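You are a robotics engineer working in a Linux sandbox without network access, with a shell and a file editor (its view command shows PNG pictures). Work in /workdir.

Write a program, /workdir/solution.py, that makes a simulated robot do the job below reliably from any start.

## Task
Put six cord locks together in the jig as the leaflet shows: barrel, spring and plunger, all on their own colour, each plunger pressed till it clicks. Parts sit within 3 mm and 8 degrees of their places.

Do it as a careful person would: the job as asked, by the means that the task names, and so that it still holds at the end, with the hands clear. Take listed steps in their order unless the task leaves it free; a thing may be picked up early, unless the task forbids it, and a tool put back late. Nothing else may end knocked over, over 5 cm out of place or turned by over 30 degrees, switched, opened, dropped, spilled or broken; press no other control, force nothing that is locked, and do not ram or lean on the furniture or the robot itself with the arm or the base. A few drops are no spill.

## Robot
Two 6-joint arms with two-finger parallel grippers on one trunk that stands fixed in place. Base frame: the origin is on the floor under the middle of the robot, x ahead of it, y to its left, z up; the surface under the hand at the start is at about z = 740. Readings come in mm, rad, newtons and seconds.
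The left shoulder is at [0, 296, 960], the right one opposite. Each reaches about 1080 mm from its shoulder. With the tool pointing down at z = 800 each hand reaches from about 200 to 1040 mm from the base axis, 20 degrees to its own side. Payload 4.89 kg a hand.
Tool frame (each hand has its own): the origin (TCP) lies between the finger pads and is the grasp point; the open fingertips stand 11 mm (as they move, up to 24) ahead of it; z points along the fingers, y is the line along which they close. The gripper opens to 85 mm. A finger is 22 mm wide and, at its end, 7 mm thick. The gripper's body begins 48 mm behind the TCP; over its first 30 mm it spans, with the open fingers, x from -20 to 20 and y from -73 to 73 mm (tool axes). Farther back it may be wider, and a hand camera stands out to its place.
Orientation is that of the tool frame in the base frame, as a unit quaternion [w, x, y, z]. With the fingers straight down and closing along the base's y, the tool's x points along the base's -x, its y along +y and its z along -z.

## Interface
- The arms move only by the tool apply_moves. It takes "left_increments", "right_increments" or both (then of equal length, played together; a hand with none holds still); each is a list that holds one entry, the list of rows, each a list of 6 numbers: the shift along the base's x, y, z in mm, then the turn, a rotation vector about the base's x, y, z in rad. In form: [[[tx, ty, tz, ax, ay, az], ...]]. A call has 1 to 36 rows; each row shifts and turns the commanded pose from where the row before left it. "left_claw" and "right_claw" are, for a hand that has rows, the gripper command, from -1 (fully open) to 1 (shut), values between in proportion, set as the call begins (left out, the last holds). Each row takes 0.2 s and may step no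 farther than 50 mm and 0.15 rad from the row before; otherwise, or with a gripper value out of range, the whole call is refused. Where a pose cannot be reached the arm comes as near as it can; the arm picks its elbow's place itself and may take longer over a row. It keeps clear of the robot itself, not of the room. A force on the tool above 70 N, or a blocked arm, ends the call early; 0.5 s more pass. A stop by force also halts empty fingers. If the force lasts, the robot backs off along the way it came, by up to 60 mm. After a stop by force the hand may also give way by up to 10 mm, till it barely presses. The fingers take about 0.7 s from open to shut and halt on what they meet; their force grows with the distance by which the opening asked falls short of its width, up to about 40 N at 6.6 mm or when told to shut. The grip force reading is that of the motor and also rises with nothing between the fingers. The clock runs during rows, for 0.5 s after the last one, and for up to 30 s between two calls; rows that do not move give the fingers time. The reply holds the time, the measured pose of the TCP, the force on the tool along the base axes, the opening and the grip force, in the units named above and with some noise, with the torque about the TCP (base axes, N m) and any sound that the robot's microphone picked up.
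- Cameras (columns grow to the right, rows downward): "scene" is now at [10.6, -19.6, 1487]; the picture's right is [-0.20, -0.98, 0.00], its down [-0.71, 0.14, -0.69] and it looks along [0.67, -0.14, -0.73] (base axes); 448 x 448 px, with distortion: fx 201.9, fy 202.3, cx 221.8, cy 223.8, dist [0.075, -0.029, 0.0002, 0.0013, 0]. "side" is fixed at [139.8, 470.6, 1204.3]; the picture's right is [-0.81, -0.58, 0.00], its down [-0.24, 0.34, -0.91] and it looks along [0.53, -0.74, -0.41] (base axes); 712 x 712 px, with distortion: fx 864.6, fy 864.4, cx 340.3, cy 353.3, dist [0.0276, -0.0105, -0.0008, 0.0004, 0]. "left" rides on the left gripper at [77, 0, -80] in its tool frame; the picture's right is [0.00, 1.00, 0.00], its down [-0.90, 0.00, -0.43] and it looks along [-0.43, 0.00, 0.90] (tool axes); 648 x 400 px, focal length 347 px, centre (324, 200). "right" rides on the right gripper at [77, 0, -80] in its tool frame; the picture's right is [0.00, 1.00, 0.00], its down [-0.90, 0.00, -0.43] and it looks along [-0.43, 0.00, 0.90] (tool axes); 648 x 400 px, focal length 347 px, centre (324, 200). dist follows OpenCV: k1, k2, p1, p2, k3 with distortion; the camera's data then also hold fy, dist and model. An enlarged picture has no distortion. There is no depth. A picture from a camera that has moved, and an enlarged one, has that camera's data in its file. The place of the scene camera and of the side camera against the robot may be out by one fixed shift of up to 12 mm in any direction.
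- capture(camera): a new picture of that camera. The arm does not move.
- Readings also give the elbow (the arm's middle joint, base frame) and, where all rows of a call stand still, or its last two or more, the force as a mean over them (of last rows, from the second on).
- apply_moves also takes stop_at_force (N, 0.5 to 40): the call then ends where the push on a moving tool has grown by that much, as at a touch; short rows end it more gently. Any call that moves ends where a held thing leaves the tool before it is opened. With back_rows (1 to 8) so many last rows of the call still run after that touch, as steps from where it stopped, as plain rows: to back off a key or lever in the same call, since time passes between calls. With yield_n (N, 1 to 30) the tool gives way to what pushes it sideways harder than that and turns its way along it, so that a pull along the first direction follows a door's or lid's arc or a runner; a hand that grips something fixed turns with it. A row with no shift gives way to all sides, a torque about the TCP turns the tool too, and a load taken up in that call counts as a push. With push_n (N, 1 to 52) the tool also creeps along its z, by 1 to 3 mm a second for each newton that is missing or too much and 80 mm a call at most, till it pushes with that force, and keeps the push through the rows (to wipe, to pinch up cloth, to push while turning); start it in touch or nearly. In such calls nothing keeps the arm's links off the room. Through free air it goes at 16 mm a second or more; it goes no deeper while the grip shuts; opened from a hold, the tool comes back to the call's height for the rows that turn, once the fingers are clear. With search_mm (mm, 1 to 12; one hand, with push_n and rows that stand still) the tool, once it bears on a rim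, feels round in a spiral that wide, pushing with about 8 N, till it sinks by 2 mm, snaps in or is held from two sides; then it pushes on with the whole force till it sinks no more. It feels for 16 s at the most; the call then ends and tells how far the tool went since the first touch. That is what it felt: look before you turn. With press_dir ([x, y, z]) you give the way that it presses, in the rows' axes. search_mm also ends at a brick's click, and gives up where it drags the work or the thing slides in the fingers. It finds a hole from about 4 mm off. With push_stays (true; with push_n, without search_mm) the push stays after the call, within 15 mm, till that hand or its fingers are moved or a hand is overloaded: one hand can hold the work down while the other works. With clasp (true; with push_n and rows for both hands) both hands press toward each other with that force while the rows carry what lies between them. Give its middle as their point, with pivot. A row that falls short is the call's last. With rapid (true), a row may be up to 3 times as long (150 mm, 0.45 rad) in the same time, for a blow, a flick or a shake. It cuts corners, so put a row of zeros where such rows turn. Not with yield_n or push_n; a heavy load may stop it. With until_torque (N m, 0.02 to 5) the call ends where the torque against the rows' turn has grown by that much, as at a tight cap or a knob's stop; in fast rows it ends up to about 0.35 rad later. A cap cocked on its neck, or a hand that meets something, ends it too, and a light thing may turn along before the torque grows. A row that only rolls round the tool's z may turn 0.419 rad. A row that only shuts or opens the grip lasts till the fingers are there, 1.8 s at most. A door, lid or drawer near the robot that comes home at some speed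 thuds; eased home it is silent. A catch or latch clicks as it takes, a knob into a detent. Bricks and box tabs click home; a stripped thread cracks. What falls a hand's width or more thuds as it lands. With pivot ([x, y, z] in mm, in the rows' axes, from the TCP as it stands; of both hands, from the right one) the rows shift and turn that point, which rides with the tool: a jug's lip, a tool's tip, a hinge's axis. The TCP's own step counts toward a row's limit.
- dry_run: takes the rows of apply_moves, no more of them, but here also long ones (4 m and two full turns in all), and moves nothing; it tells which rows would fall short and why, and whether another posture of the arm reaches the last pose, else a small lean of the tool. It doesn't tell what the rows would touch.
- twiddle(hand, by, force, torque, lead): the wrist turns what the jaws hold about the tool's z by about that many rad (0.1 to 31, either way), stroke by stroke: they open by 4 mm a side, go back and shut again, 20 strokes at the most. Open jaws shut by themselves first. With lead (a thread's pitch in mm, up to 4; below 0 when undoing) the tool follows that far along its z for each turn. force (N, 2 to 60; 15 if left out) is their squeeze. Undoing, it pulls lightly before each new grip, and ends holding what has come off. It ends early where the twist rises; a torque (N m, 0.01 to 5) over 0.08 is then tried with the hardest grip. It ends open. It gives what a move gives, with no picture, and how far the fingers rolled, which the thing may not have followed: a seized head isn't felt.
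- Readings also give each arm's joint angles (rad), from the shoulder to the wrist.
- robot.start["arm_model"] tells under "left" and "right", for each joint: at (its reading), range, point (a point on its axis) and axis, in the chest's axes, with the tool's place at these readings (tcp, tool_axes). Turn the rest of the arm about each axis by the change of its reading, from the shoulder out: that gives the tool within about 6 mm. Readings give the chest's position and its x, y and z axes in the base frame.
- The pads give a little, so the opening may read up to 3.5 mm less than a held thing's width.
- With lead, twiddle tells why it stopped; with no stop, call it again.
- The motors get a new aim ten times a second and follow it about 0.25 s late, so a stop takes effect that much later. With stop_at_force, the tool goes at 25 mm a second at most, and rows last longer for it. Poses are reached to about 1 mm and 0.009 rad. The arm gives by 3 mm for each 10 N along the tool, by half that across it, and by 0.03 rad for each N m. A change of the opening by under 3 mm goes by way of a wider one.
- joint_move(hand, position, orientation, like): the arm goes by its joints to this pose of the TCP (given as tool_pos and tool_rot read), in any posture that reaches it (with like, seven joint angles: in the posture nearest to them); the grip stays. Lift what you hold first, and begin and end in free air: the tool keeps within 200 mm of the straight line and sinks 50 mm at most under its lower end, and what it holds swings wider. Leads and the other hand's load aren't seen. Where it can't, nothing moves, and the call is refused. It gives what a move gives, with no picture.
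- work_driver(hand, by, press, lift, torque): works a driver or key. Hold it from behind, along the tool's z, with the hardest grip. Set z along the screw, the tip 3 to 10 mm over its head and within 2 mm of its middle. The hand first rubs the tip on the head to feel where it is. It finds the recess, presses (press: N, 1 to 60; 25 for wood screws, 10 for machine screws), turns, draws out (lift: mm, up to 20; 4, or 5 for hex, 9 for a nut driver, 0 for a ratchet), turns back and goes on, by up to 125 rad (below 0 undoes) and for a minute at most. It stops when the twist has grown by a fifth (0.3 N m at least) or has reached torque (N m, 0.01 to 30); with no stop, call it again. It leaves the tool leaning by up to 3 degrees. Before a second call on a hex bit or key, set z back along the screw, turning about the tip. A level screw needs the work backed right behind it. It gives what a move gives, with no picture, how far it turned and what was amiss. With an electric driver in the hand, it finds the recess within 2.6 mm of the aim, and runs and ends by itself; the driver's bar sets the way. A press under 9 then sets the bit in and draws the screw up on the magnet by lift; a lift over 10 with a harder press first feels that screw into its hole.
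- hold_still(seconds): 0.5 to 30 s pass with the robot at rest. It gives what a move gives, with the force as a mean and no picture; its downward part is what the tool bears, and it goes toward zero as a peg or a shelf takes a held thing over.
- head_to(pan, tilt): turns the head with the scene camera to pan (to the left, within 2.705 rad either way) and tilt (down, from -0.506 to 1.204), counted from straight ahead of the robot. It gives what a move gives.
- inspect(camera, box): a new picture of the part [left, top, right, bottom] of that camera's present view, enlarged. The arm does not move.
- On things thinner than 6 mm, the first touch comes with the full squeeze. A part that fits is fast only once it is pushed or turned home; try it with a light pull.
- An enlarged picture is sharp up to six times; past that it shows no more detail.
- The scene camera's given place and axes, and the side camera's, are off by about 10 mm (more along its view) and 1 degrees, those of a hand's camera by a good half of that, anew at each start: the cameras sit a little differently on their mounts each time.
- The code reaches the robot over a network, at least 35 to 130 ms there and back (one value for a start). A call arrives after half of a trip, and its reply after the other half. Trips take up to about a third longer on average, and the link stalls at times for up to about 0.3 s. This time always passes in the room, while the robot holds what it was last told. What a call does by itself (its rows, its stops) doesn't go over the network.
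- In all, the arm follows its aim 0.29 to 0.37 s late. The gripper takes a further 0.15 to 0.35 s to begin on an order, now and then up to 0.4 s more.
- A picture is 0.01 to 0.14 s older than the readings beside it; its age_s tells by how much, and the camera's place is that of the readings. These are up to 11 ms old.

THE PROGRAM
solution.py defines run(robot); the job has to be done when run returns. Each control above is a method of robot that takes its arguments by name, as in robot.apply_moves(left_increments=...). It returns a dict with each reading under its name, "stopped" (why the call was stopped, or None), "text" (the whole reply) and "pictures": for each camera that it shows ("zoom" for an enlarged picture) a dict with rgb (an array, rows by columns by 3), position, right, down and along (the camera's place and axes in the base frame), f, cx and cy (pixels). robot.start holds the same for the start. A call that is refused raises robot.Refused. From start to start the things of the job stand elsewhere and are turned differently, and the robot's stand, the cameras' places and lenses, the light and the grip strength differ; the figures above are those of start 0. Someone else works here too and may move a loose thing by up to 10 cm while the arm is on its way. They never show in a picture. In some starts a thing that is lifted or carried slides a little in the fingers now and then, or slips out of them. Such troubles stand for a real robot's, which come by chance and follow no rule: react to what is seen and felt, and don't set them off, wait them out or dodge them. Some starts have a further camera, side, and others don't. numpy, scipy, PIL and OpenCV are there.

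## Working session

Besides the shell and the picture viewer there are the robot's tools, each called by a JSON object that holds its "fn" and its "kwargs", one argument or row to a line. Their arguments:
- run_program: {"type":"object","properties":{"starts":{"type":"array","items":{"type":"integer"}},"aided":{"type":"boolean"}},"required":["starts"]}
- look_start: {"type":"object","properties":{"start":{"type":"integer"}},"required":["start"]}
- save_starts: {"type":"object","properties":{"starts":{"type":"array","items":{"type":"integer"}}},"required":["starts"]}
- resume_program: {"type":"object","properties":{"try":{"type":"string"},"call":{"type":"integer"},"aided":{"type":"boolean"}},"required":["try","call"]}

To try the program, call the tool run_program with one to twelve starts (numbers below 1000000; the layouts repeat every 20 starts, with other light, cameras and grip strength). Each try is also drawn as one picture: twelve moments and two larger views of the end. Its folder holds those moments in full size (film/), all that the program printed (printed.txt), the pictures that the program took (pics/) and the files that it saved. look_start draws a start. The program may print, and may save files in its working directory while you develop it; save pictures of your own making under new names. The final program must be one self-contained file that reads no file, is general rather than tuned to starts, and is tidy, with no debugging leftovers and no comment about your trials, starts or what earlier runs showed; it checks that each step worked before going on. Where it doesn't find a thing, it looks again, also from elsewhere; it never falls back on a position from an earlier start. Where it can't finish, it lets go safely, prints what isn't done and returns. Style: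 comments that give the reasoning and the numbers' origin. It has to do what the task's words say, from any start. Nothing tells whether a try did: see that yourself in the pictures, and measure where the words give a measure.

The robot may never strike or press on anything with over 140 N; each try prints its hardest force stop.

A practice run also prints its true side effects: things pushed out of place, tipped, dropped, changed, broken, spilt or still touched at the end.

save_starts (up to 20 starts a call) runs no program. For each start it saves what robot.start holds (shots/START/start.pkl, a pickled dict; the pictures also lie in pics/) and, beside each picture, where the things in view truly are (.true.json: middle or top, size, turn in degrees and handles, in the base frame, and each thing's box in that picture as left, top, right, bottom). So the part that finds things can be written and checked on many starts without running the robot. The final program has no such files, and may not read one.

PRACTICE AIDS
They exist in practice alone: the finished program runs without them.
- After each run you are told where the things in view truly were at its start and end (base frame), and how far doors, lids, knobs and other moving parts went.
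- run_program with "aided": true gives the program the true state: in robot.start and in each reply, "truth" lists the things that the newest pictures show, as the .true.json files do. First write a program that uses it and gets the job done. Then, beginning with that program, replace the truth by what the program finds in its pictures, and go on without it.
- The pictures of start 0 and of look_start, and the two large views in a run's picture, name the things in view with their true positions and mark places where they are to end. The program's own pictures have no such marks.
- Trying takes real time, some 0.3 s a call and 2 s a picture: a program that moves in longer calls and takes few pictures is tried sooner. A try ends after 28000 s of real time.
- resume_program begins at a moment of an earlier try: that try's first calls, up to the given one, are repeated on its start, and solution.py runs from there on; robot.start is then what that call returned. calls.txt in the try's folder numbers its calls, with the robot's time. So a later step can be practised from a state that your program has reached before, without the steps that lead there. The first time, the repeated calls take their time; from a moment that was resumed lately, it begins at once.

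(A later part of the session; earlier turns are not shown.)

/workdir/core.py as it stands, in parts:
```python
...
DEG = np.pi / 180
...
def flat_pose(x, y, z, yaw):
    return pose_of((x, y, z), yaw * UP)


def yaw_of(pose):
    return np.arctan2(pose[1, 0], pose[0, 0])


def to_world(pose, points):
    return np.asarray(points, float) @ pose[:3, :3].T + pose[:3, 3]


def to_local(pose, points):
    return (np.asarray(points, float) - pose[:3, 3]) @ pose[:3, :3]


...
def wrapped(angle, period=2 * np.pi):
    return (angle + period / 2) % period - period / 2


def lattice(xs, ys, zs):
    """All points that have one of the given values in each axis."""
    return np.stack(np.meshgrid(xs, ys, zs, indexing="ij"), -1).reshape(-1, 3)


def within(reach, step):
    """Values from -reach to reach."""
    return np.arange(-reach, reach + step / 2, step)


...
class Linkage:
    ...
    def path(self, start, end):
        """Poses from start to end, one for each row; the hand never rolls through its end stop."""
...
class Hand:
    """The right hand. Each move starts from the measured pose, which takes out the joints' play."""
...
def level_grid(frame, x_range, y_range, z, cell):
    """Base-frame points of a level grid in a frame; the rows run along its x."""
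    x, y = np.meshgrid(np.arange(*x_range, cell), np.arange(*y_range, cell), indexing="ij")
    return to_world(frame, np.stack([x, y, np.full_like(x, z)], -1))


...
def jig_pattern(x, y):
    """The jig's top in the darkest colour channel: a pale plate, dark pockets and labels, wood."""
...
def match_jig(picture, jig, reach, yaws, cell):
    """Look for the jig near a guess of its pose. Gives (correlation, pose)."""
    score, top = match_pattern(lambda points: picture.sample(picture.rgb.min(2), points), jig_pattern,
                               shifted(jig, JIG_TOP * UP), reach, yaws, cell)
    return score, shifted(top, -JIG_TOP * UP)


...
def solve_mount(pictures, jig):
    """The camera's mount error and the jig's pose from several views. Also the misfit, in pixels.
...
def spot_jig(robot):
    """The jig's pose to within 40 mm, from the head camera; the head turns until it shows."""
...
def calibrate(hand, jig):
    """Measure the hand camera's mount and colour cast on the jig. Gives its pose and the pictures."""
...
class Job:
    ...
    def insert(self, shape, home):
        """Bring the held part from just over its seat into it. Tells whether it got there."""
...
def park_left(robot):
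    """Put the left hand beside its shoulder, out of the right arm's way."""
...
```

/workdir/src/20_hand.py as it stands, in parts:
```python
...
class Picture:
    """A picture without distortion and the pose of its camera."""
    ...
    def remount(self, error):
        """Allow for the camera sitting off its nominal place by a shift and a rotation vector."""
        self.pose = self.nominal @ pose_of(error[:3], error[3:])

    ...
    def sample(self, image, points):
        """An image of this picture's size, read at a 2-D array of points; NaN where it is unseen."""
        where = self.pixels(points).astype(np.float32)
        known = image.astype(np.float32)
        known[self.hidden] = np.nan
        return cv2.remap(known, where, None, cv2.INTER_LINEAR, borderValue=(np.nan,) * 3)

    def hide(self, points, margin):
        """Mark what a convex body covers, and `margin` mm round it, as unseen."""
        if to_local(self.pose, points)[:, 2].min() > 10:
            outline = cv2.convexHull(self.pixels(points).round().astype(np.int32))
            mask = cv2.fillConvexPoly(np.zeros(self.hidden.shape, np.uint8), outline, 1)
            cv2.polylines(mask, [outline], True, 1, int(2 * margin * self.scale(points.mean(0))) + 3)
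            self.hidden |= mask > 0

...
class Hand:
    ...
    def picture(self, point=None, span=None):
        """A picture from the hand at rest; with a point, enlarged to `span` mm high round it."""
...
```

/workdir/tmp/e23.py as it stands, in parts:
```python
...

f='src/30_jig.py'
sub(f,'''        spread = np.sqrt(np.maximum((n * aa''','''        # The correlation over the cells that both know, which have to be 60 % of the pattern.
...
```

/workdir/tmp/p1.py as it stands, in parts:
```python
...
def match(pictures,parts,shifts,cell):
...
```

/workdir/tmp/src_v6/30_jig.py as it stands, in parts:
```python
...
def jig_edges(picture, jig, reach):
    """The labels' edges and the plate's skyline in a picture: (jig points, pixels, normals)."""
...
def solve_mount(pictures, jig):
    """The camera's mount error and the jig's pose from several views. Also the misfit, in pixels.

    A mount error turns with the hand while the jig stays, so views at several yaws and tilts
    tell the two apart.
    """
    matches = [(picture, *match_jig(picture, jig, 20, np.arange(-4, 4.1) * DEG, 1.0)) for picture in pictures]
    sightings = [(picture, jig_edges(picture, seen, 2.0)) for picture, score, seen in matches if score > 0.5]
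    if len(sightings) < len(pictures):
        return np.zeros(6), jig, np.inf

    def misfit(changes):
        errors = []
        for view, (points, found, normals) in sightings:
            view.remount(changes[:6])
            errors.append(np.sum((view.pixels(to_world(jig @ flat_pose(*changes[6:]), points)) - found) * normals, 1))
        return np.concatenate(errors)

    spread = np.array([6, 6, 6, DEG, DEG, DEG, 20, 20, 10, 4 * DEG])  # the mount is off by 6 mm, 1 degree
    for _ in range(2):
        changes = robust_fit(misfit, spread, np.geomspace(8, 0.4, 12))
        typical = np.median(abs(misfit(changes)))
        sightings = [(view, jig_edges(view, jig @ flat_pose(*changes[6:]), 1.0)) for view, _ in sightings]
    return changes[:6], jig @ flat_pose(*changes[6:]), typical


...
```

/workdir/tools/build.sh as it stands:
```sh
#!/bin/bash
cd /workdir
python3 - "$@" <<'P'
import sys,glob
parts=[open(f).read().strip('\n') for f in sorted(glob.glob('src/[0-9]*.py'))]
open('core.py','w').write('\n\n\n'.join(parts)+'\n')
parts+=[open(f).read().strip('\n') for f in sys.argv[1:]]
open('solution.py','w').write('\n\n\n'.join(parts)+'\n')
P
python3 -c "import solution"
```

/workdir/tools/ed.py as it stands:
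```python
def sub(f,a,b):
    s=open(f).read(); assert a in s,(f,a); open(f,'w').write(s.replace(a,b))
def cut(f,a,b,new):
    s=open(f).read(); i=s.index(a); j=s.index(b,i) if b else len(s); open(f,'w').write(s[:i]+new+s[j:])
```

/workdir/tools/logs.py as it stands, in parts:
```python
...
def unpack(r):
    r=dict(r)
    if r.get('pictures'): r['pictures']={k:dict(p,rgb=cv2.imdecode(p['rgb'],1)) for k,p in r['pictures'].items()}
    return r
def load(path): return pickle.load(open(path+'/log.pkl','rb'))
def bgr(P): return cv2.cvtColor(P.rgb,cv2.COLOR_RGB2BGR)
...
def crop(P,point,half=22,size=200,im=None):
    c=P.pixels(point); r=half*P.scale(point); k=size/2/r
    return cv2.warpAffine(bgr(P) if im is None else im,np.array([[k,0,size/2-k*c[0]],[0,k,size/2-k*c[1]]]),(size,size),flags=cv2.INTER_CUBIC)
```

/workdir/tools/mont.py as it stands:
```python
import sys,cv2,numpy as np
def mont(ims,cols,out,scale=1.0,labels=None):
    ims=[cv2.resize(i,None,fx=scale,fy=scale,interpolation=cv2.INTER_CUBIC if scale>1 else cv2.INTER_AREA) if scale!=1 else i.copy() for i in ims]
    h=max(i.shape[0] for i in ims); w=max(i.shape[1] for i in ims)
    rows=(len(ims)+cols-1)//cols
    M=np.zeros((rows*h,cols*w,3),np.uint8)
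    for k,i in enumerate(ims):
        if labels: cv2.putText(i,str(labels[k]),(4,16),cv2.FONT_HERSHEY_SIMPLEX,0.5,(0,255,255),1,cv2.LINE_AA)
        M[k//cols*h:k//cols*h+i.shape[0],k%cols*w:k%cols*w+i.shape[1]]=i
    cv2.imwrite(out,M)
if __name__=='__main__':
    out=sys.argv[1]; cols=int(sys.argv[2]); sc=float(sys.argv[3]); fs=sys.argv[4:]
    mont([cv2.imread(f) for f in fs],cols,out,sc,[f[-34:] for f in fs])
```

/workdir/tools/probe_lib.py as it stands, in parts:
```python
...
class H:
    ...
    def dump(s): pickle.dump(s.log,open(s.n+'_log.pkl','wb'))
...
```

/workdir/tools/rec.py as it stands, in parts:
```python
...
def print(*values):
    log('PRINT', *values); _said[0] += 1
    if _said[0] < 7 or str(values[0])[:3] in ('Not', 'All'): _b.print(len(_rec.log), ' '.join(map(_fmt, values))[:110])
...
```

{"fn": "run_program", "kwargs": {
  "starts": [212,213,214,215,216,217,218,219,229,233,225,220]
}}

```text
start 212: the program ran to its end; ended at 906 s after 550 calls; force stops 0; side effects: none; picture: runs/030_start212/film.png
truly, at the start (base frame, mm): lock barrel middle [836.0, -186.0, 758.0], turned -34.0 degrees; barrel spring middle [664.0, -297.0, 750.0], turned 159.0 degrees; lock barrel middle [716.0, -77.0, 762.0], turned -33.0 degrees; barrel spring middle [583.0, -191.0, 750.0], turned 134.0 degrees; lock barrel middle [645.0, -87.0, 762.0], turned -79.0 degrees; barrel spring middle [663.0, -174.0, 750.0], turned -114.0 degrees; lock barrel middle [535.0, -126.0, 758.0], turned 49.0 degrees; barrel spring middle [574.0, -140.0, 750.0], turned 165.0 degrees; lock barrel middle [623.0, 81.0, 758.0], turned -98.0 degrees; barrel spring middle [623.0, -389.0, 750.0], turned -151.0 degrees; lock barrel middle [541.0, -354.0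, 758.0], turned 30.0 degrees; barrel spring middle [518.0, -393.0, 750.0], turned 172.0 degrees; oval plunger middle [588.0, -387.0, 754.0], turned -91.0 degrees; oval plunger middle [524.0, -446.0, 754.0], turned -10.0 degrees; oval plunger middle [528.0, -245.0, 754.0], turned -10.0 degrees; oval plunger middle [541.0, -294.0, 754.0], turned -149.0 degrees
truly, at the end (base frame, mm): lock barrel middle [719.0, -229.0, 764.0], turned -90.0 degrees; barrel spring middle [719.0, -331.0, 758.0], turned 154.0 degrees; lock barrel middle [719.0, -281.0, 764.0], turned -89.0 degrees; barrel spring middle [771.0, -280.0, 758.0], turned 126.0 degrees; lock barrel middle [771.0, -333.0, 764.0], turned -89.0 degrees; barrel spring middle [771.0, -333.0, 758.0], turned -112.0 degrees; lock barrel middle [771.0, -228.0, 764.0], turned 89.0 degrees; barrel spring middle [719.0, -229.0, 758.0], turned 147.0 degrees; lock barrel middle [771.0, -280.0, 764.0], turned -90.0 degrees; barrel spring middle [718.0, -281.0, 758.0], turned -155.0 degrees; lock barrel middle [719.0, -332.0, 764.0], turned 90.0 degrees; barrel spring middle [772.0, -228.0, 758.0], turned 156.0 degrees; oval plunger middle [719.0, -229.0, 783.0], turned -90.0 degrees; oval plunger middle [771.0, -280.0, 783.0], turned -89.0 degrees; oval plunger middle [771.0, -333.0, 783.0], turned -91.0 degrees; oval plunger middle [771.0, -228.0, 783.0], turned -91.0 degrees
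551 All six cord locks are put together.

start 213: the program ran to its end; ended at 1138 s after 684 calls; force stops 0; side effects: none; picture: runs/030_start213/film.png
truly, at the start (base frame, mm): lock barrel middle [518.0, 133.0, 758.0], turned 111.0 degrees; barrel spring middle [474.0, 118.0, 750.0], turned -180.0 degrees; lock barrel middle [806.0, -203.0, 758.0], turned 77.0 degrees; barrel spring middle [611.0, -71.0, 750.0], turned 4.0 degrees; lock barrel middle [503.0, 61.0, 758.0], turned -150.0 degrees; barrel spring middle [496.0, -228.0, 750.0], turned 99.0 degrees; lock barrel middle [473.0, 9.0, 758.0], turned 14.0 degrees; barrel spring middle [783.0, -157.0, 750.0], turned 110.0 degrees; lock barrel middle [737.0, -70.0, 758.0], turned -60.0 degrees; barrel spring middle [485.0, -207.0, 745.0], turned 156.0 degrees; lock barrel middle [808.0, -34.0, 758.0], turned 71.0 degrees; barrel spring middle [582.0, -259.0, 750.0], turned 16.0 degrees; oval plunger middle [546.0, -315.0, 754.0], turned -31.0 degrees; oval plunger middle [698.0, -484.0, 758.0], turned 2.0 degrees; oval plunger middle [753.0, -472.0, 758.0], turned 148.0 degrees; oval plunger middle [774.0, -308.0, 754.0], turned -163.0 degrees
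truly, at the end (base frame, mm): lock barrel middle [721.0, -128.0, 764.0], turned 90.0 degrees; barrel spring middle [669.0, -128.0, 758.0], turned -174.0 degrees; lock barrel middle [669.0, -180.0, 764.0], turned 90.0 degrees; barrel spring middle [721.0, -232.0, 758.0], turned 4.0 degrees; lock barrel middle [721.0, -232.0, 764.0], turned -90.0 degrees; barrel spring middle [721.0, -181.0, 758.0], turned 91.0 degrees; lock barrel middle [669.0, -128.0, 764.0], turned 90.0 degrees; barrel spring middle [668.0, -232.0, 758.0], turned 117.0 degrees; lock barrel middle [721.0, -180.0, 764.0], turned -89.0 degrees; barrel spring middle [720.0, -128.0, 758.0], turned 87.0 degrees; lock barrel middle [669.0, -232.0, 764.0], turned 90.0 degrees; barrel spring middle [669.0, -181.0, 758.0], turned 1.0 degrees; oval plunger middle [721.0, -128.0, 783.0], turned -89.0 degrees; oval plunger middle [669.0, -180.0, 783.0], turned 90.0 degrees; oval plunger middle [721.0, -232.0, 783.0], turned 89.0 degrees; oval plunger middle [669.0, -128.0, 783.0], turned -91.0 degrees
207 Looking again, as the black barrel is not in the fingers.
685 All six cord locks are put together.

start 214: the program ran to its end; ended at 1020 s after 634 calls; force stops 0; side effects: none; picture: runs/030_start214/film.png
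truly, at the start (base frame, mm): lock barrel middle [579.0, -239.0, 758.0], turned 31.0 degrees; barrel spring middle [622.0, -234.0, 756.0], turned 67.0 degrees; lock barrel middle [416.0, -272.0, 758.0], turned -164.0 degrees; barrel spring middle [499.0, -386.0, 750.0], turned 16.0 degrees; lock barrel middle [472.0, 9.0, 758.0], turned -88.0 degrees; barrel spring middle [572.0, -642.0, 750.0], turned 24.0 degrees; lock barrel middle [512.0, -172.0, 758.0], turned 131.0 degrees; barrel spring middle [767.0, -360.0, 750.0], turned -83.0 degrees; lock barrel middle [424.0, -218.0, 758.0], turned 86.0 degrees; barrel spring middle [779.0, -158.0, 750.0], turned -10.0 degrees; lock barrel middle [474.0, -115.0, 758.0], turned 20.0 degrees; barrel spring middle [557.0, -168.0, 750.0], turned 43.0 degrees; oval plunger middle [750.0, -192.0, 754.0], turned 8.0 degrees; oval plunger middle [532.0, -516.0, 758.0], turned -101.0 degrees; oval plunger middle [465.0, -438.0, 754.0], turned -75.0 degrees; oval plunger middle [723.0, -342.0, 754.0], turned 107.0 degrees
truly, at the end (base frame, mm): lock barrel middle [619.0, -228.0, 764.0], turned 90.0 degrees; barrel spring middle [619.0, -228.0, 758.0], turned 67.0 degrees; lock barrel middle [619.0, -280.0, 764.0], turned -90.0 degrees; barrel spring middle [619.0, -279.0, 758.0], turned 15.0 degrees; lock barrel middle [671.0, -332.0, 764.0], turned -90.0 degrees; barrel spring middle [671.0, -228.0, 758.0], turned 16.0 degrees; lock barrel middle [671.0, -228.0, 764.0], turned 90.0 degrees; barrel spring middle [671.0, -332.0, 758.0], turned -101.0 degrees; lock barrel middle [671.0, -280.0, 764.0], turned 90.0 degrees; barrel spring middle [671.0, -279.0, 758.0], turned 6.0 degrees; lock barrel middle [619.0, -332.0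, 764.0], turned 90.0 degrees; barrel spring middle [619.0, -332.0, 758.0], turned 63.0 degrees; oval plunger middle [671.0, -228.0, 783.0], turned 90.0 degrees; oval plunger middle [671.0, -280.0, 783.0], turned -90.0 degrees; oval plunger middle [671.0, -332.0, 783.0], turned -88.0 degrees; oval plunger middle [619.0, -228.0, 783.0], turned 90.0 degrees
196 The black barrel has slid in the fingers and is taken afresh.
207 Looking again, as a part is not where it was put down.
306 The red barrel has slid in the fingers and is taken afresh.
331 The red barrel has slid in the fingers and is taken afresh.
635 All six cord locks are put together.

start 215: the program ran to its end; ended at 1178 s after 697 calls; force stops 0; side effects: none; picture: runs/030_start215/film.png
truly, at the start (base frame, mm): lock barrel middle [676.0, 81.0, 762.0], turned -15.0 degrees; barrel spring middle [573.0, -445.0, 750.0], turned 54.0 degrees; lock barrel middle [558.0, -28.0, 758.0], turned 130.0 degrees; barrel spring middle [752.0, -263.0, 754.0], turned 25.0 degrees; lock barrel middle [857.0, -202.0, 758.0], turned 48.0 degrees; barrel spring middle [555.0, -85.0, 750.0], turned -37.0 degrees; lock barrel middle [541.0, 86.0, 758.0], turned -156.0 degrees; barrel spring middle [630.0, -292.0, 750.0], turned 141.0 degrees; lock barrel middle [860.0, 34.0, 758.0], turned -110.0 degrees; barrel spring middle [517.0, -355.0, 750.0], turned 12.0 degrees; lock barrel middle [635.0, -69.0, 758.0], turned -53.0 degrees; barrel spring middle [574.0, -275.0, 750.0], turned 173.0 degrees; oval plunger middle [609.0, -527.0, 754.0], turned 130.0 degrees; oval plunger middle [899.0, -465.0, 754.0], turned 129.0 degrees; oval plunger middle [535.0, -242.0, 754.0], turned -42.0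 degrees; oval plunger middle [624.0, -351.0, 758.0], turned -57.0 degrees
truly, at the end (base frame, mm): lock barrel middle [719.0, -128.0, 764.0], turned -90.0 degrees; barrel spring middle [771.0, -128.0, 758.0], turned 74.0 degrees; lock barrel middle [719.0, -180.0, 764.0], turned 90.0 degrees; barrel spring middle [719.0, -232.0, 758.0], turned 30.0 degrees; lock barrel middle [719.0, -232.0, 764.0], turned 90.0 degrees; barrel spring middle [771.0, -180.0, 758.0], turned -37.0 degrees; lock barrel middle [771.0, -128.0, 764.0], turned -91.0 degrees; barrel spring middle [771.0, -231.0, 758.0], turned 143.0 degrees; lock barrel middle [771.0, -180.0, 764.0], turned -90.0 degrees; barrel spring middle [718.0, -128.0, 758.0], turned 18.0 degrees; lock barrel middle [771.0, -232.0, 764.0], turned -90.0 degrees; barrel spring middle [719.0, -179.0, 758.0], turned 159.0 degrees; oval plunger middle [771.0, -128.0, 783.0], turned 91.0 degrees; oval plunger middle [771.0, -180.0, 783.0], turned 90.0 degrees; oval plunger middle [719.0, -232.0, 783.0], turned -90.0 degrees; oval plunger middle [719.0, -128.0, 783.0], turned -90.0 degrees
348 Looking again, as the steel spring is no longer where it was.
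698 All six cord locks are put together.

start 216: the program ran to its end; ended at 1223 s after 769 calls; force stops 0; side effects: none; picture: runs/030_start216/film.png
truly, at the start (base frame, mm): lock barrel middle [647.0, 56.0, 762.0], turned -169.0 degrees; barrel spring middle [787.0, -142.0, 750.0], turned -25.0 degrees; lock barrel middle [475.0, -18.0, 758.0], turned 107.0 degrees; barrel spring middle [797.0, -258.0, 750.0], turned -55.0 degrees; lock barrel middle [490.0, -184.0, 758.0], turned -80.0 degrees; barrel spring middle [481.0, -268.0, 750.0], turned 151.0 degrees; lock barrel middle [840.0, 86.0, 758.0], turned 17.0 degrees; barrel spring middle [477.0, -67.0, 750.0], turned -167.0 degrees; lock barrel middle [520.0, 145.0, 758.0], turned 133.0 degrees; barrel spring middle [564.0, -84.0, 750.0], turned 51.0 degrees; lock barrel middle [817.0, 40.0, 758.0], turned -53.0 degrees; barrel spring middle [493.0, 93.0, 750.0], turned -154.0 degrees; oval plunger middle [626.0, -119.0, 754.0], turned 157.0 degrees; oval plunger middle [833.0, -143.0, 754.0], turned 39.0 degrees; oval plunger middle [823.0, -202.0, 754.0], turned -118.0 degrees; oval plunger middle [708.0, -443.0, 758.0], turned -33.0 degrees
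truly, at the end (base frame, mm): lock barrel middle [669.0, -128.0, 764.0], turned -90.0 degrees; barrel spring middle [669.0, -232.0, 758.0], turned -11.0 degrees; lock barrel middle [669.0, -180.0, 764.0], turned 90.0 degrees; barrel spring middle [722.0, -232.0, 758.0], turned -59.0 degrees; lock barrel middle [669.0, -232.0, 764.0], turned -91.0 degrees; barrel spring middle [722.0, -181.0, 758.0], turned 165.0 degrees; lock barrel middle [721.0, -128.0, 764.0], turned 90.0 degrees; barrel spring middle [669.0, -127.0, 758.0], turned -164.0 degrees; lock barrel middle [721.0, -180.0, 764.0], turned 90.0 degrees; barrel spring middle [668.0, -180.0, 758.0], turned 42.0 degrees; lock barrel middle [721.0, -232.0, 764.0], turned -90.0 degrees; barrel spring middle [721.0, -128.0, 758.0], turned -168.0 degrees; oval plunger middle [669.0, -128.0, 783.0], turned 90.0 degrees; oval plunger middle [669.0, -180.0, 783.0], turned 89.0 degrees; oval plunger middle [669.0, -232.0, 783.0], turned -91.0 degrees; oval plunger middle [721.0, -128.0, 783.0], turned -90.0 degrees
198 Looking again, as the black barrel does not go into its place.
323 Looking again, as the red barrel is not in the fingers.
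619 The red plunger has slid in the fingers and is taken afresh.
725 The red plunger has slid in the fingers and is taken afresh.
770 All six cord locks are put together.

start 217: the program ran to its end; ended at 872 s after 535 calls; force stops 0; side effects: none; picture: runs/030_start217/film.png
truly, at the start (base frame, mm): lock barrel middle [747.0, -46.0, 762.0], turned -50.0 degrees; barrel spring middle [504.0, -440.0, 750.0], turned 45.0 degrees; lock barrel middle [465.0, -279.0, 758.0], turned -140.0 degrees; barrel spring middle [812.0, -311.0, 750.0], turned -37.0 degrees; lock barrel middle [619.0, -164.0, 758.0], turned 128.0 degrees; barrel spring middle [476.0, -341.0, 750.0], turned 155.0 degrees; lock barrel middle [750.0, 1.0, 762.0], turned -5.0 degrees; barrel spring middle [566.0, -383.0, 750.0], turned -43.0 degrees; lock barrel middle [716.0, 69.0, 758.0], turned -89.0 degrees; barrel spring middle [476.0, -221.0, 750.0], turned 98.0 degrees; lock barrel middle [600.0, -100.0, 762.0], turned -51.0 degrees; barrel spring middle [771.0, -294.0, 750.0], turned 16.0 degrees; oval plunger middle [518.0, -384.0, 754.0], turned -50.0 degrees; oval plunger middle [673.0, -412.0, 754.0], turned 139.0 degrees; oval plunger middle [787.0, -394.0, 754.0], turned -17.0 degrees; oval plunger middle [660.0, -461.0, 758.0], turned 169.0 degrees
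truly, at the end (base frame, mm): lock barrel middle [669.0, -228.0, 764.0], turned -89.0 degrees; barrel spring middle [720.0, -228.0, 758.0], turned 68.0 degrees; lock barrel middle [669.0, -280.0, 764.0], turned -89.0 degrees; barrel spring middle [722.0, -332.0, 758.0], turned -65.0 degrees; lock barrel middle [669.0, -332.0, 764.0], turned 90.0 degrees; barrel spring middle [721.0, -280.0, 758.0], turned 149.0 degrees; lock barrel middle [721.0, -228.0, 764.0], turned -90.0 degrees; barrel spring middle [669.0, -280.0, 758.0], turned -60.0 degrees; lock barrel middle [721.0, -280.0, 764.0], turned -90.0 degrees; barrel spring middle [669.0, -229.0, 758.0], turned 90.0 degrees; lock barrel middle [721.0, -332.0, 764.0], turned -89.0 degrees; barrel spring middle [669.0, -332.0, 758.0], turned 12.0 degrees; oval plunger middle [721.0, -228.0, 783.0], turned -90.0 degrees; oval plunger middle [669.0, -280.0, 783.0], turned 89.0 degrees; oval plunger middle [721.0, -332.0, 783.0], turned -89.0 degrees; oval plunger middle [669.0, -228.0, 783.0], turned 90.0 degrees
536 All six cord locks are put together.

start 218: the program ran to its end; ended at 960 s after 633 calls; force stops 0; side effects: none; picture: runs/030_start218/film.png
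truly, at the start (base frame, mm): lock barrel middle [483.0, -101.0, 758.0], turned -153.0 degrees; barrel spring middle [685.0, -143.0, 750.0], turned -164.0 degrees; lock barrel middle [579.0, -170.0, 758.0], turned 138.0 degrees; barrel spring middle [567.0, -120.0, 750.0], turned -72.0 degrees; lock barrel middle [579.0, -243.0, 758.0], turned 94.0 degrees; barrel spring middle [523.0, -396.0, 750.0], turned 154.0 degrees; lock barrel middle [796.0, -157.0, 758.0], turned -178.0 degrees; barrel spring middle [429.0, -269.0, 750.0], turned 65.0 degrees; lock barrel middle [592.0, -383.0, 758.0], turned -20.0 degrees; barrel spring middle [412.0, -364.0, 750.0], turned 96.0 degrees; lock barrel middle [667.0, 49.0, 762.0], turned 156.0 degrees; barrel spring middle [452.0, -374.0, 750.0], turned -112.0 degrees; oval plunger middle [441.0, -425.0, 754.0], turned 145.0 degrees; oval plunger middle [784.0, -448.0, 754.0], turned -100.0 degrees; oval plunger middle [774.0, -216.0, 754.0], turned -34.0 degrees; oval plunger middle [747.0, -374.0, 754.0], turned 89.0 degrees
truly, at the end (base frame, mm): lock barrel middle [671.0, -229.0, 764.0], turned -90.0 degrees; barrel spring middle [619.0, -332.0, 758.0], turned -141.0 degrees; lock barrel middle [671.0, -280.0, 764.0], turned 90.0 degrees; barrel spring middle [619.0, -280.0, 758.0], turned -84.0 degrees; lock barrel middle [619.0, -332.0, 764.0], turned 90.0 degrees; barrel spring middle [671.0, -332.0, 758.0], turned 135.0 degrees; lock barrel middle [619.0, -228.0, 764.0], turned -91.0 degrees; barrel spring middle [619.0, -229.0, 758.0], turned 77.0 degrees; lock barrel middle [619.0, -280.0, 764.0], turned -90.0 degrees; barrel spring middle [671.0, -228.0, 758.0], turned 96.0 degrees; lock barrel middle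 [671.0, -332.0, 764.0], turned 90.0 degrees; barrel spring middle [671.0, -280.0, 758.0], turned -81.0 degrees; oval plunger middle [671.0, -229.0, 783.0], turned 90.0 degrees; oval plunger middle [619.0, -280.0, 783.0], turned -91.0 degrees; oval plunger middle [619.0, -332.0, 783.0], turned -88.0 degrees; oval plunger middle [619.0, -228.0, 783.0], turned 90.0 degrees
196 The blue barrel has slid in the fingers and is taken afresh.
272 Looking again, as the red barrel has slipped.
587 The black plunger has slid in the fingers and is taken afresh.
634 All six cord locks are put together.

start 219: the program ran to its end; ended at 962 s after 557 calls; force stops 0; side effects: none; picture: runs/030_start219/film.png
truly, at the start (base frame, mm): lock barrel middle [864.0, -21.0, 758.0], turned -118.0 degrees; barrel spring middle [646.0, -170.0, 750.0], turned -84.0 degrees; lock barrel middle [581.0, -168.0, 758.0], turned 120.0 degrees; barrel spring middle [852.0, -392.0, 750.0], turned -128.0 degrees; lock barrel middle [833.0, -268.0, 758.0], turned 132.0 degrees; barrel spring middle [875.0, -297.0, 750.0], turned -113.0 degrees; lock barrel middle [674.0, -325.0, 758.0], turned -112.0 degrees; barrel spring middle [582.0, -5.0, 750.0], turned 29.0 degrees; lock barrel middle [635.0, 107.0, 758.0], turned 83.0 degrees; barrel spring middle [545.0, -251.0, 750.0], turned 53.0 degrees; lock barrel middle [821.0, -210.0, 758.0], turned 0.0 degrees; barrel spring middle [734.0, -619.0, 750.0], turned 89.0 degrees; oval plunger middle [549.0, -529.0, 754.0], turned -109.0 degrees; oval plunger middle [773.0, -461.0, 758.0], turned -177.0 degrees; oval plunger middle [901.0, -587.0, 754.0], turned 73.0 degrees; oval plunger middle [522.0, -412.0, 754.0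], turned 47.0 degrees
truly, at the end (base frame, mm): lock barrel middle [771.0, -228.0, 764.0], turned -90.0 degrees; barrel spring middle [771.0, -332.0, 758.0], turned -67.0 degrees; lock barrel middle [719.0, -280.0, 764.0], turned 89.0 degrees; barrel spring middle [720.0, -280.0, 758.0], turned -141.0 degrees; lock barrel middle [719.0, -332.0, 764.0], turned 90.0 degrees; barrel spring middle [719.0, -332.0, 758.0], turned -107.0 degrees; lock barrel middle [719.0, -228.0, 764.0], turned -90.0 degrees; barrel spring middle [719.0, -227.0, 758.0], turned 25.0 degrees; lock barrel middle [771.0, -280.0, 764.0], turned 89.0 degrees; barrel spring middle [771.0, -279.0, 758.0], turned 75.0 degrees; lock barrel middle [771.0, -332.0, 764.0], turned -90.0 degrees; barrel spring middle [771.0, -228.0, 758.0], turned 98.0 degrees; oval plunger middle [771.0, -228.0, 783.0], turned -90.0 degrees; oval plunger middle [719.0, -280.0, 783.0], turned -90.0 degrees; oval plunger middle [771.0, -332.0, 783.0], turned 90.0 degrees; oval plunger middle [719.0, -228.0, 783.0], turned 90.0 degrees
558 All six cord locks are put together.

start 229: the program ran to its end; ended at 92 s after 56 calls; force stops 0; side effects: none; picture: runs/030_start229/film.png
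truly, at the start (base frame, mm): lock barrel middle [538.0, -236.0, 758.0], turned 154.0 degrees; barrel spring middle [869.0, -60.0, 750.0], turned 65.0 degrees; lock barrel middle [776.0, -56.0, 758.0], turned 171.0 degrees; barrel spring middle [719.0, -231.0, 751.0], turned 46.0 degrees; lock barrel middle [580.0, 0.0, 758.0], turned -60.0 degrees; barrel spring middle [547.0, -62.0, 750.0], turned -37.0 degrees; lock barrel middle [873.0, -209.0, 758.0], turned 20.0 degrees; barrel spring middle [549.0, 48.0, 750.0], turned -71.0 degrees; lock barrel middle [646.0, -73.0, 758.0], turned -98.0 degrees; barrel spring middle [673.0, -172.0, 745.0], turned 103.0 degrees; lock barrel middle [789.0, 162.0, 758.0], turned 34.0 degrees; barrel spring middle [773.0, -231.0, 751.0], turned 25.0 degrees; oval plunger middle [679.0, -244.0, 754.0], turned 86.0 degrees; oval plunger middle [567.0, -399.0, 754.0], turned -29.0 degrees; oval plunger middle [842.0, -161.0, 754.0], turned 79.0 degrees; oval plunger middle [547.0, -443.0, 754.0], turned -82.0 degrees
truly, at the end (base frame, mm): lock barrel middle [538.0, -236.0, 758.0], turned 154.0 degrees; barrel spring middle [869.0, -60.0, 750.0], turned 65.0 degrees; lock barrel middle [776.0, -56.0, 758.0], turned 171.0 degrees; barrel spring middle [719.0, -231.0, 751.0], turned 46.0 degrees; lock barrel middle [580.0, 0.0, 758.0], turned -60.0 degrees; barrel spring middle [547.0, -62.0, 750.0], turned -37.0 degrees; lock barrel middle [873.0, -209.0, 758.0], turned 20.0 degrees; barrel spring middle [549.0, 48.0, 750.0], turned -71.0 degrees; lock barrel middle [646.0, -73.0, 758.0], turned -98.0 degrees; barrel spring middle [673.0, -172.0, 745.0], turned 103.0 degrees; lock barrel middle [789.0, 162.0, 758.0],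 turned 34.0 degrees; barrel spring middle [773.0, -231.0, 751.0], turned 25.0 degrees; oval plunger middle [679.0, -244.0, 754.0], turned 86.0 degrees; oval plunger middle [567.0, -399.0, 754.0], turned -29.0 degrees; oval plunger middle [842.0, -161.0, 754.0], turned 79.0 degrees; oval plunger middle [547.0, -443.0, 754.0], turned -82.0 degrees
57 Nothing is done: the jig could not be measured.

start 233: the program ran to its end; ended at 1172 s after 713 calls; force stops 0; side effects: none; picture: runs/030_start233/film.png
truly, at the start (base frame, mm): lock barrel middle [518.0, 133.0, 758.0], turned 111.0 degrees; barrel spring middle [474.0, 118.0, 750.0], turned -180.0 degrees; lock barrel middle [806.0, -203.0, 758.0], turned 77.0 degrees; barrel spring middle [611.0, -71.0, 750.0], turned 4.0 degrees; lock barrel middle [503.0, 61.0, 758.0], turned -150.0 degrees; barrel spring middle [496.0, -228.0, 750.0], turned 99.0 degrees; lock barrel middle [473.0, 9.0, 758.0], turned 14.0 degrees; barrel spring middle [783.0, -157.0, 750.0], turned 110.0 degrees; lock barrel middle [737.0, -70.0, 758.0], turned -60.0 degrees; barrel spring middle [485.0, -207.0, 745.0], turned 156.0 degrees; lock barrel middle [808.0, -34.0, 758.0], turned 71.0 degrees; barrel spring middle [582.0, -259.0, 750.0], turned 16.0 degrees; oval plunger middle [546.0, -315.0, 754.0], turned -31.0 degrees; oval plunger middle [698.0, -484.0, 758.0], turned 2.0 degrees; oval plunger middle [753.0, -472.0, 758.0], turned 148.0 degrees; oval plunger middle [774.0, -308.0, 754.0], turned -163.0 degrees
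truly, at the end (base frame, mm): lock barrel middle [721.0, -128.0, 764.0], turned 90.0 degrees; barrel spring middle [669.0, -127.0, 758.0], turned 171.0 degrees; lock barrel middle [669.0, -180.0, 764.0], turned 90.0 degrees; barrel spring middle [722.0, -232.0, 758.0], turned 8.0 degrees; lock barrel middle [721.0, -232.0, 764.0], turned -90.0 degrees; barrel spring middle [721.0, -180.0, 758.0], turned 119.0 degrees; lock barrel middle [669.0, -128.0, 764.0], turned 90.0 degrees; barrel spring middle [669.0, -232.0, 758.0], turned 91.0 degrees; lock barrel middle [721.0, -180.0, 764.0], turned -90.0 degrees; barrel spring middle [721.0, -128.0, 758.0], turned 123.0 degrees; lock barrel middle [669.0, -232.0, 764.0], turned 90.0 degrees; barrel spring middle [669.0, -180.0, 758.0], turned 14.0 degrees; oval plunger middle [721.0, -128.0, 783.0], turned -88.0 degrees; oval plunger middle [669.0, -180.0, 783.0], turned 91.0 degrees; oval plunger middle [721.0, -232.0, 783.0], turned 89.0 degrees; oval plunger middle [669.0, -128.0, 783.0], turned -90.0 degrees
305 The red barrel has slid in the fingers and is taken afresh.
632 The blue plunger has slid in the fingers and is taken afresh.
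714 All six cord locks are put together.

start 225: the program ran to its end; ended at 893 s after 518 calls; force stops 0; side effects: none; picture: runs/030_start225/film.png
truly, at the start (base frame, mm): lock barrel middle [560.0, -285.0, 758.0], turned 162.0 degrees; barrel spring middle [540.0, -79.0, 750.0], turned -140.0 degrees; lock barrel middle [485.0, 30.0, 758.0], turned -31.0 degrees; barrel spring middle [485.0, -343.0, 750.0], turned 117.0 degrees; lock barrel middle [603.0, -11.0, 762.0], turned 12.0 degrees; barrel spring middle [729.0, -158.0, 750.0], turned 166.0 degrees; lock barrel middle [661.0, 156.0, 758.0], turned -80.0 degrees; barrel spring middle [751.0, -94.0, 750.0], turned -134.0 degrees; lock barrel middle [468.0, -48.0, 758.0], turned 113.0 degrees; barrel spring middle [562.0, -246.0, 750.0], turned -95.0 degrees; lock barrel middle [706.0, -87.0, 758.0], turned 13.0 degrees; barrel spring middle [468.0, -311.0, 750.0], turned 77.0 degrees; oval plunger middle [639.0, -298.0, 754.0], turned 85.0 degrees; oval plunger middle [568.0, -521.0, 754.0], turned 177.0 degrees; oval plunger middle [774.0, -212.0, 754.0], turned -19.0 degrees; oval plunger middle [464.0, -394.0, 754.0], turned -137.0 degrees
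truly, at the end (base frame, mm): lock barrel middle [619.0, -128.0, 764.0], turned 90.0 degrees; barrel spring middle [671.0, -179.0, 758.0], turned -141.0 degrees; lock barrel middle [671.0, -180.0, 764.0], turned -91.0 degrees; barrel spring middle [671.0, -128.0, 758.0], turned 102.0 degrees; lock barrel middle [671.0, -232.0, 764.0], turned 91.0 degrees; barrel spring middle [619.0, -232.0, 758.0], turned 147.0 degrees; lock barrel middle [671.0, -128.0, 764.0], turned -88.0 degrees; barrel spring middle [620.0, -180.0, 758.0], turned -120.0 degrees; lock barrel middle [619.0, -180.0, 764.0], turned 90.0 degrees; barrel spring middle [672.0, -232.0, 758.0], turned -110.0 degrees; lock barrel middle [619.0, -232.0, 764.0], turned 92.0 degrees; barrel spring middle [620.0, -129.0, 758.0], turned 57.0 degrees; oval plunger middle [619.0, -128.0, 783.0], turned 90.0 degrees; oval plunger middle [671.0, -180.0, 783.0], turned 91.0 degrees; oval plunger middle [619.0, -232.0, 783.0], turned -90.0 degrees; oval plunger middle [671.0, -128.0, 783.0], turned -89.0 degrees
519 All six cord locks are put together.

start 220: the program ran to its end; ended at 1139 s after 732 calls; force stops 0; side effects: none; picture: runs/030_start220/film.png
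truly, at the start (base frame, mm): lock barrel middle [642.0, -355.0, 758.0], turned -97.0 degrees; barrel spring middle [563.0, -320.0, 750.0], turned 96.0 degrees; lock barrel middle [640.0, -119.0, 758.0], turned 32.0 degrees; barrel spring middle [803.0, -114.0, 750.0], turned -146.0 degrees; lock barrel middle [611.0, 123.0, 758.0], turned -105.0 degrees; barrel spring middle [884.0, -288.0, 750.0], turned 89.0 degrees; lock barrel middle [533.0, -212.0, 758.0], turned 79.0 degrees; barrel spring middle [867.0, -115.0, 750.0], turned 60.0 degrees; lock barrel middle [549.0, -26.0, 758.0], turned 32.0 degrees; barrel spring middle [708.0, -115.0, 750.0], turned 7.0 degrees; lock barrel middle [534.0, -75.0, 758.0], turned 174.0 degrees; barrel spring middle [721.0, -361.0, 750.0], turned -30.0 degrees; oval plunger middle [841.0, -295.0, 754.0], turned 102.0 degrees; oval plunger middle [596.0, -332.0, 754.0], turned 76.0 degrees; oval plunger middle [770.0, -407.0, 758.0], turned 10.0 degrees; oval plunger middle [527.0, -417.0, 754.0], turned -166.0 degrees
truly, at the end (base frame, mm): lock barrel middle [719.0, -178.0, 764.0], turned -90.0 degrees; barrel spring middle [771.0, -178.0, 758.0], turned 115.0 degrees; lock barrel middle [719.0, -230.0, 764.0], turned 90.0 degrees; barrel spring middle [771.0, -282.0, 758.0], turned -136.0 degrees; lock barrel middle [771.0, -282.0, 764.0], turned -92.0 degrees; barrel spring middle [771.0, -231.0, 758.0], turned 79.0 degrees; lock barrel middle [771.0, -178.0, 764.0], turned 90.0 degrees; barrel spring middle [718.0, -178.0, 758.0], turned 53.0 degrees; lock barrel middle [771.0, -230.0, 764.0], turned 90.0 degrees; barrel spring middle [718.0, -282.0, 758.0], turned -14.0 degrees; lock barrel middle [719.0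, -282.0, 764.0], turned 90.0 degrees; barrel spring middle [719.0, -230.0, 758.0], turned -56.0 degrees; oval plunger middle [771.0, -178.0, 783.0], turned -89.0 degrees; oval plunger middle [719.0, -230.0, 783.0], turned 90.0 degrees; oval plunger middle [771.0, -282.0, 783.0], turned -90.0 degrees; oval plunger middle [719.0, -178.0, 783.0], turned -89.0 degrees
432 Looking again, as the black plunger has slipped.
475 Looking again, as the blue plunger is no longer where it was.
554 Looking again, as the red plunger is no longer where it was.
733 All six cord locks are put together.
```

```bash
cd /workdir; cat > tmp/cal.py <<'E'
import sys; sys.path.insert(0,'tools')
from logs import *
import core as c
class Replay:
    def __init__(s,L): s.L=L; s.i=1; s.start=unpack(L[0][2]); s.Refused=KeyError
    def __getattr__(s,name):
        def call(**k):
            n,_,r=s.L[s.i]; s.i+=1; assert n==name,(n,name); return unpack(r)
        return call
def gather(path):
    """list of (pictures, rough jig) handed to solve_mount"""
    R=Replay(load(path)); got=[]; solve=c.solve_mount
    def spy(P,j):
        got.append((P,j)); return np.zeros(6),j,np.inf
    c.solve_mount=spy
    try: c.park_left(R); c.calibrate(c.Hand(R),c.spot_jig(R))
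    except (c.Stuck,AssertionError,KeyError): pass
    c.solve_mount=solve
    return [g for g in got]
if __name__=='__main__':
    got=gather(sys.argv[1])
    for P,j in got:
        print(j[:3,3],c.yaw_of(j)/c.DEG,[round(float(c.match_jig(p,j,20,np.arange(-4,4.1)*c.DEG,1.0)[0]),2) for p in P])
        m,jj,t=c.solve_mount(P,j); print(m[:3],m[3:]/c.DEG,jj[:3,3],t)
    ims=[cv2.resize(bgr(p),None,fx=.5,fy=.5,interpolation=cv2.INTER_AREA) for p in got[0][0]]
    cv2.imwrite('tmp/m.png',np.vstack([np.hstack(ims[:4]),np.hstack(ims[4:])]))
E
python3 tmp/cal.py runs/030_start229
```

```text
[ 744. -180.  740.] 2.0 [0.52, 0.53, 0.49, 0.5, 0.49, 0.47, 0.46, 0.5]
[0. 0. 0.] [0. 0. 0.] [ 744. -180.  740.] inf
[ 744. -180.  740.] 1.23944558149644e-16 [0.57, 0.57, 0.55, 0.56, 0.55, 0.51, 0.5, 0.56]
[0. 0. 0.] [0. 0. 0.] [ 744. -180.  740.] inf
[ 744. -178.  740.] 2.0 [0.48, 0.49, 0.46, 0.45, 0.45, 0.42, 0.4, 0.45]
[0. 0. 0.] [0. 0. 0.] [ 744. -178.  740.] inf
```

View /workdir/tmp/m.png

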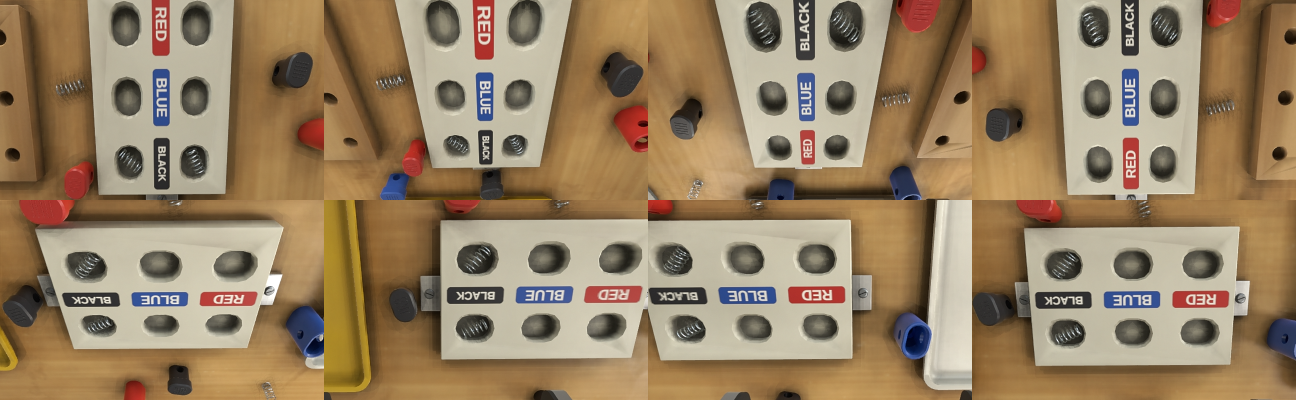

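```bash
cd /workdir; cat > tmp/cal2.py <<'E'
import sys; sys.path.insert(0,'tmp')
from cal import *
S={}
for path in sorted(glob.glob('runs/025_*')+glob.glob('runs/026_*')+glob.glob('runs/027_*')+glob.glob('runs/030_*')):
    L=load(path); pickle.dump(L[:60],open('tmp/calset/'+path[5:]+'.pkl','wb')); del L
E
mkdir -p tmp/calset; python3 tmp/cal2.py; sed -i "s#R=Replay(load(path))#R=Replay(pickle.load(open(path,'rb')) if path.endswith('pkl') else load(path))#" tmp/cal.py
cat > tmp/cal3.py <<'E'
import sys; sys.path.insert(0,'tmp')
from cal import *
rows=[]
for path in sorted(glob.glob('tmp/calset/*.pkl')):
    P,j=gather(path)[0]
    M=[c.match_jig(p,j,20,np.arange(-4,4.1)*c.DEG,1.0) for p in P]
    sc=[m[0] for m in M]
    rows.append((min(sc),max(sc),max(abs(m[1][:2,3]-j[:2,3]).max() for m in M),path[11:-4]))
rows.sort()
for r in rows[:8]+rows[-2:]: print('%.2f %.2f shift %.0f %s'%r)
print(len(rows),np.median([r[0] for r in rows]))
P,j=gather('tmp/calset/030_start229.pkl')[0]
ims=[]
for p in (P[0],P[6],P[7]):
    s,jj=c.match_jig(p,j,20,np.arange(-4,4.1)*c.DEG,1.0); print(s,jj[:3,3])
    g=c.level_grid(jj,(-80,80),(-100,100),16,.5); im=np.nan_to_num(p.sample(p.rgb.min(2),g)).astype(np.uint8); im=cv2.cvtColor(im,cv2.COLOR_GRAY2BGR)
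    x,y,_=c.to_local(jj,g).transpose(2,0,1); pat=np.nan_to_num(c.jig_pattern(x,y)).astype(np.uint8)
    im[cv2.morphologyEx(pat,cv2.MORPH_GRADIENT,np.ones((2,2)))>0]=(0,0,255); ims.append(im)
cv2.imwrite('tmp/m.png',np.hstack(ims))
E
python3 tmp/cal3.py
```

```text
0.46 0.53 shift 10 030_start229
0.61 0.68 shift 5 030_start219
0.63 0.71 shift 11 027_start209
0.63 0.70 shift 6 030_start214
0.66 0.68 shift 9 027_start201
0.66 0.77 shift 10 026_start60
0.71 0.77 shift 9 025_start5
0.72 0.82 shift 12 027_start208
0.85 0.89 shift 12 030_start213
0.86 0.90 shift 8 030_start215
46 0.788687402833677
0.5188103802118491 [ 743.9 -177.   740. ]
0.45608812517590197 [ 744.35 -189.99  740.  ]
0.4951457300236313 [ 744. -180.  740.]
```

View /workdir/tmp/m.png

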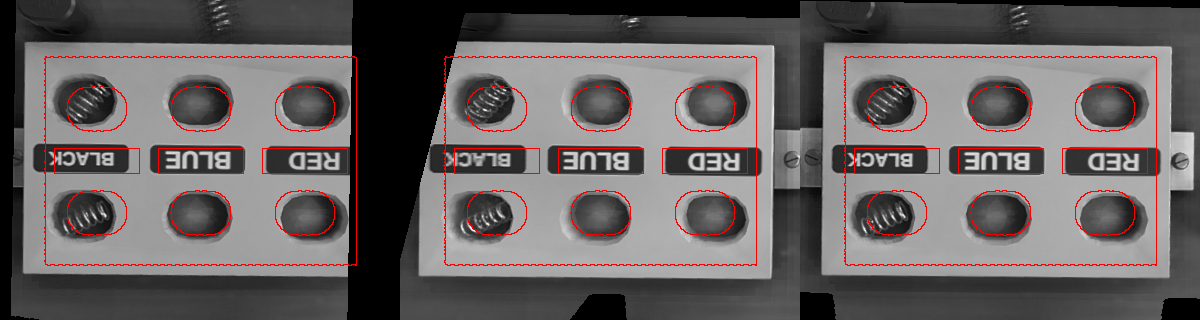

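```bash
cd /workdir; cat > tmp/e24.py <<'E'
import sys; sys.path.insert(0,'tools')
from ed import *
f='src/30_jig.py'
cut(f,'    matches = [(picture, *match_jig','    if len(sightings)','''    def match(picture, depth):
        picture.remount(np.array([0, 0, depth, 0, 0, 0]))
        return match_jig(picture, jig, 24, within(4, 1) * DEG, 1.0)

    # The mount is off most along the view, which changes the jig's apparent size; so that comes first.
    depth = max(within(40, 4), key=lambda depth: match(pictures[-1], depth)[0])
    matches = [(picture, *match(picture, depth)) for picture in pictures]
    sightings = [(picture, jig_edges(picture, seen, 2.0)) for picture, score, seen in matches if score > 0.5]
''')
sub(f,"""    spread = np.array([6, 6, 6, DEG, DEG, DEG, 20, 20, 10, 4 * DEG])  # the mount is off by 6 mm, 1 degree
""","""    # By the robot's description, the mount is off by about 6 mm, more along the view, and 1 degree.
    spread = np.array([6, 6, 15, DEG, DEG, DEG, 20, 20, 10, 4 * DEG])
""")
E
python3 tmp/e24.py; tools/build.sh tools/rec.py
cat > tmp/cal4.py <<'E'
import sys,time; sys.path.insert(0,'tmp')
from cal import *
mj=c.match_jig; seen=[]
def spy(p,j,reach,*a):
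    r=mj(p,j,reach,*a); seen.append((reach,r[0])); return r
c.match_jig=spy
rows=[]
for path in sorted(glob.glob('tmp/calset/*.pkl')):
    seen.clear(); G=gather(path); spot=[s for r,s in seen if r==400]; rough=[s for r,s in seen if r==80][0]
    for P,j in G:
        seen.clear(); t0=time.time(); m,jj,t=c.solve_mount(P,j)
        err=c.wrapped(jj[:2,3]-(45,20),50)
        rows.append((min(spot[-1:]),len(spot),rough,min(s for _,s in seen[-8:]),t,m[2],abs(m[:2]).max(),abs(err).max(),jj[2,3],abs(c.yaw_of(jj))/c.DEG,time.time()-t0))
        if '229' in path: print(np.array(rows[-1]),m[:3])
R=np.array(rows); print('spot tries rough minscore misfit depth side xyerr z yaw time'); print(R.min(0)); print(np.median(R,0)); print(R.max(0)); print(np.sort(R[:,0])[:8],np.sort(R[:,5]))
E
python3 tmp/cal4.py
```

```text
[  0.81   1.     0.6    0.78   0.21  21.46   2.07   0.1  740.21   0.07   3.69] [ 0.92 -2.07 21.46]
[  0.81   1.     0.6    0.8    0.2   21.81   1.31   0.16 740.11   0.     3.49] [ 0.8  -1.31 21.81]
[  0.81   1.     0.6    0.77   0.2   21.37   1.5    0.15 740.39   0.01   3.52] [ 0.64 -1.5  21.37]
spot tries rough minscore misfit depth side xyerr z yaw time
[  0.59   1.     0.6    0.75   0.13 -14.53   0.46   0.03 739.51   0.     3.31]
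[  0.77   1.     0.82   0.82   0.2   -1.48   3.58   0.19 740.12   0.04   3.59]
[  0.85   1.     0.88   0.86   0.26  21.81   7.55   0.4  740.73   0.11   3.83]
[0.59 0.62 0.64 0.65 0.65 0.69 0.7  0.7 ] [-14.53 -13.99 -12.85 -11.06  -8.37  -7.87  -6.85  -6.28  -5.77  -5.76  -5.36  -4.36  -4.27  -4.17  -4.04  -3.77  -3.76  -3.44  -3.38  -3.36  -3.1   -2.82  -2.28  -1.83  -1.14  -0.54  -0.52  -0.47
  -0.37  -0.26   0.17   1.85   1.94   2.08   2.12   4.14   4.82   5.45   6.1    6.24   7.13   7.38   7.94  10.21  12.81  21.37  21.46  21.81]
```

```bash
cd /workdir; cat > tmp/cal5.py <<'E'
import sys,time; sys.path.insert(0,'tmp')
from cal import *
rows=[];ims=[]
ahead=c.flat_pose(600,-100,740,0); yaws=np.arange(-30,31,5)*c.DEG
for path in sorted(glob.glob('tmp/calset/*.pkl')):
    L=pickle.load(open(path,'rb')); P=c.Picture(unpack(L[2][2])['pictures']['zoom'])
    s,j=c.match_jig(P,ahead,400,yaws,4.0)
    im=crop(P,j[:3,3],260,260)
    P.hide(c.to_world(j,c.lattice((-60,60),(-85,85),16)),0)
    f,k=c.match_jig(P,ahead,400,yaws,4.0)
    rows.append((s,f,path[11:-4],im,k[:2,3]-j[:2,3]))
rows.sort(key=lambda r:r[0])
for r in rows[:5]: print('%.2f %.2f %s'%r[:3],r[4])
F=np.sort([r[1] for r in rows]); print(F[[0,len(F)//2]],F[-6:], min(r[0]-r[1] for r in rows))
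cv2.imwrite('tmp/m.png',np.hstack([r[3] for r in rows[:5]]))
E
python3 tmp/cal5.py
```

```text
0.59 0.35 027_start200 [ 28. 220.]
0.62 0.42 027_start209 [-240.  464.]
0.64 0.35 027_start205 [236. -76.]
0.65 0.41 026_start63 [ 32. 220.]
0.65 0.43 027_start210 [-248.    4.]
[0.3  0.37] [0.41 0.41 0.42 0.42 0.42 0.43] 0.20124274304928919
```

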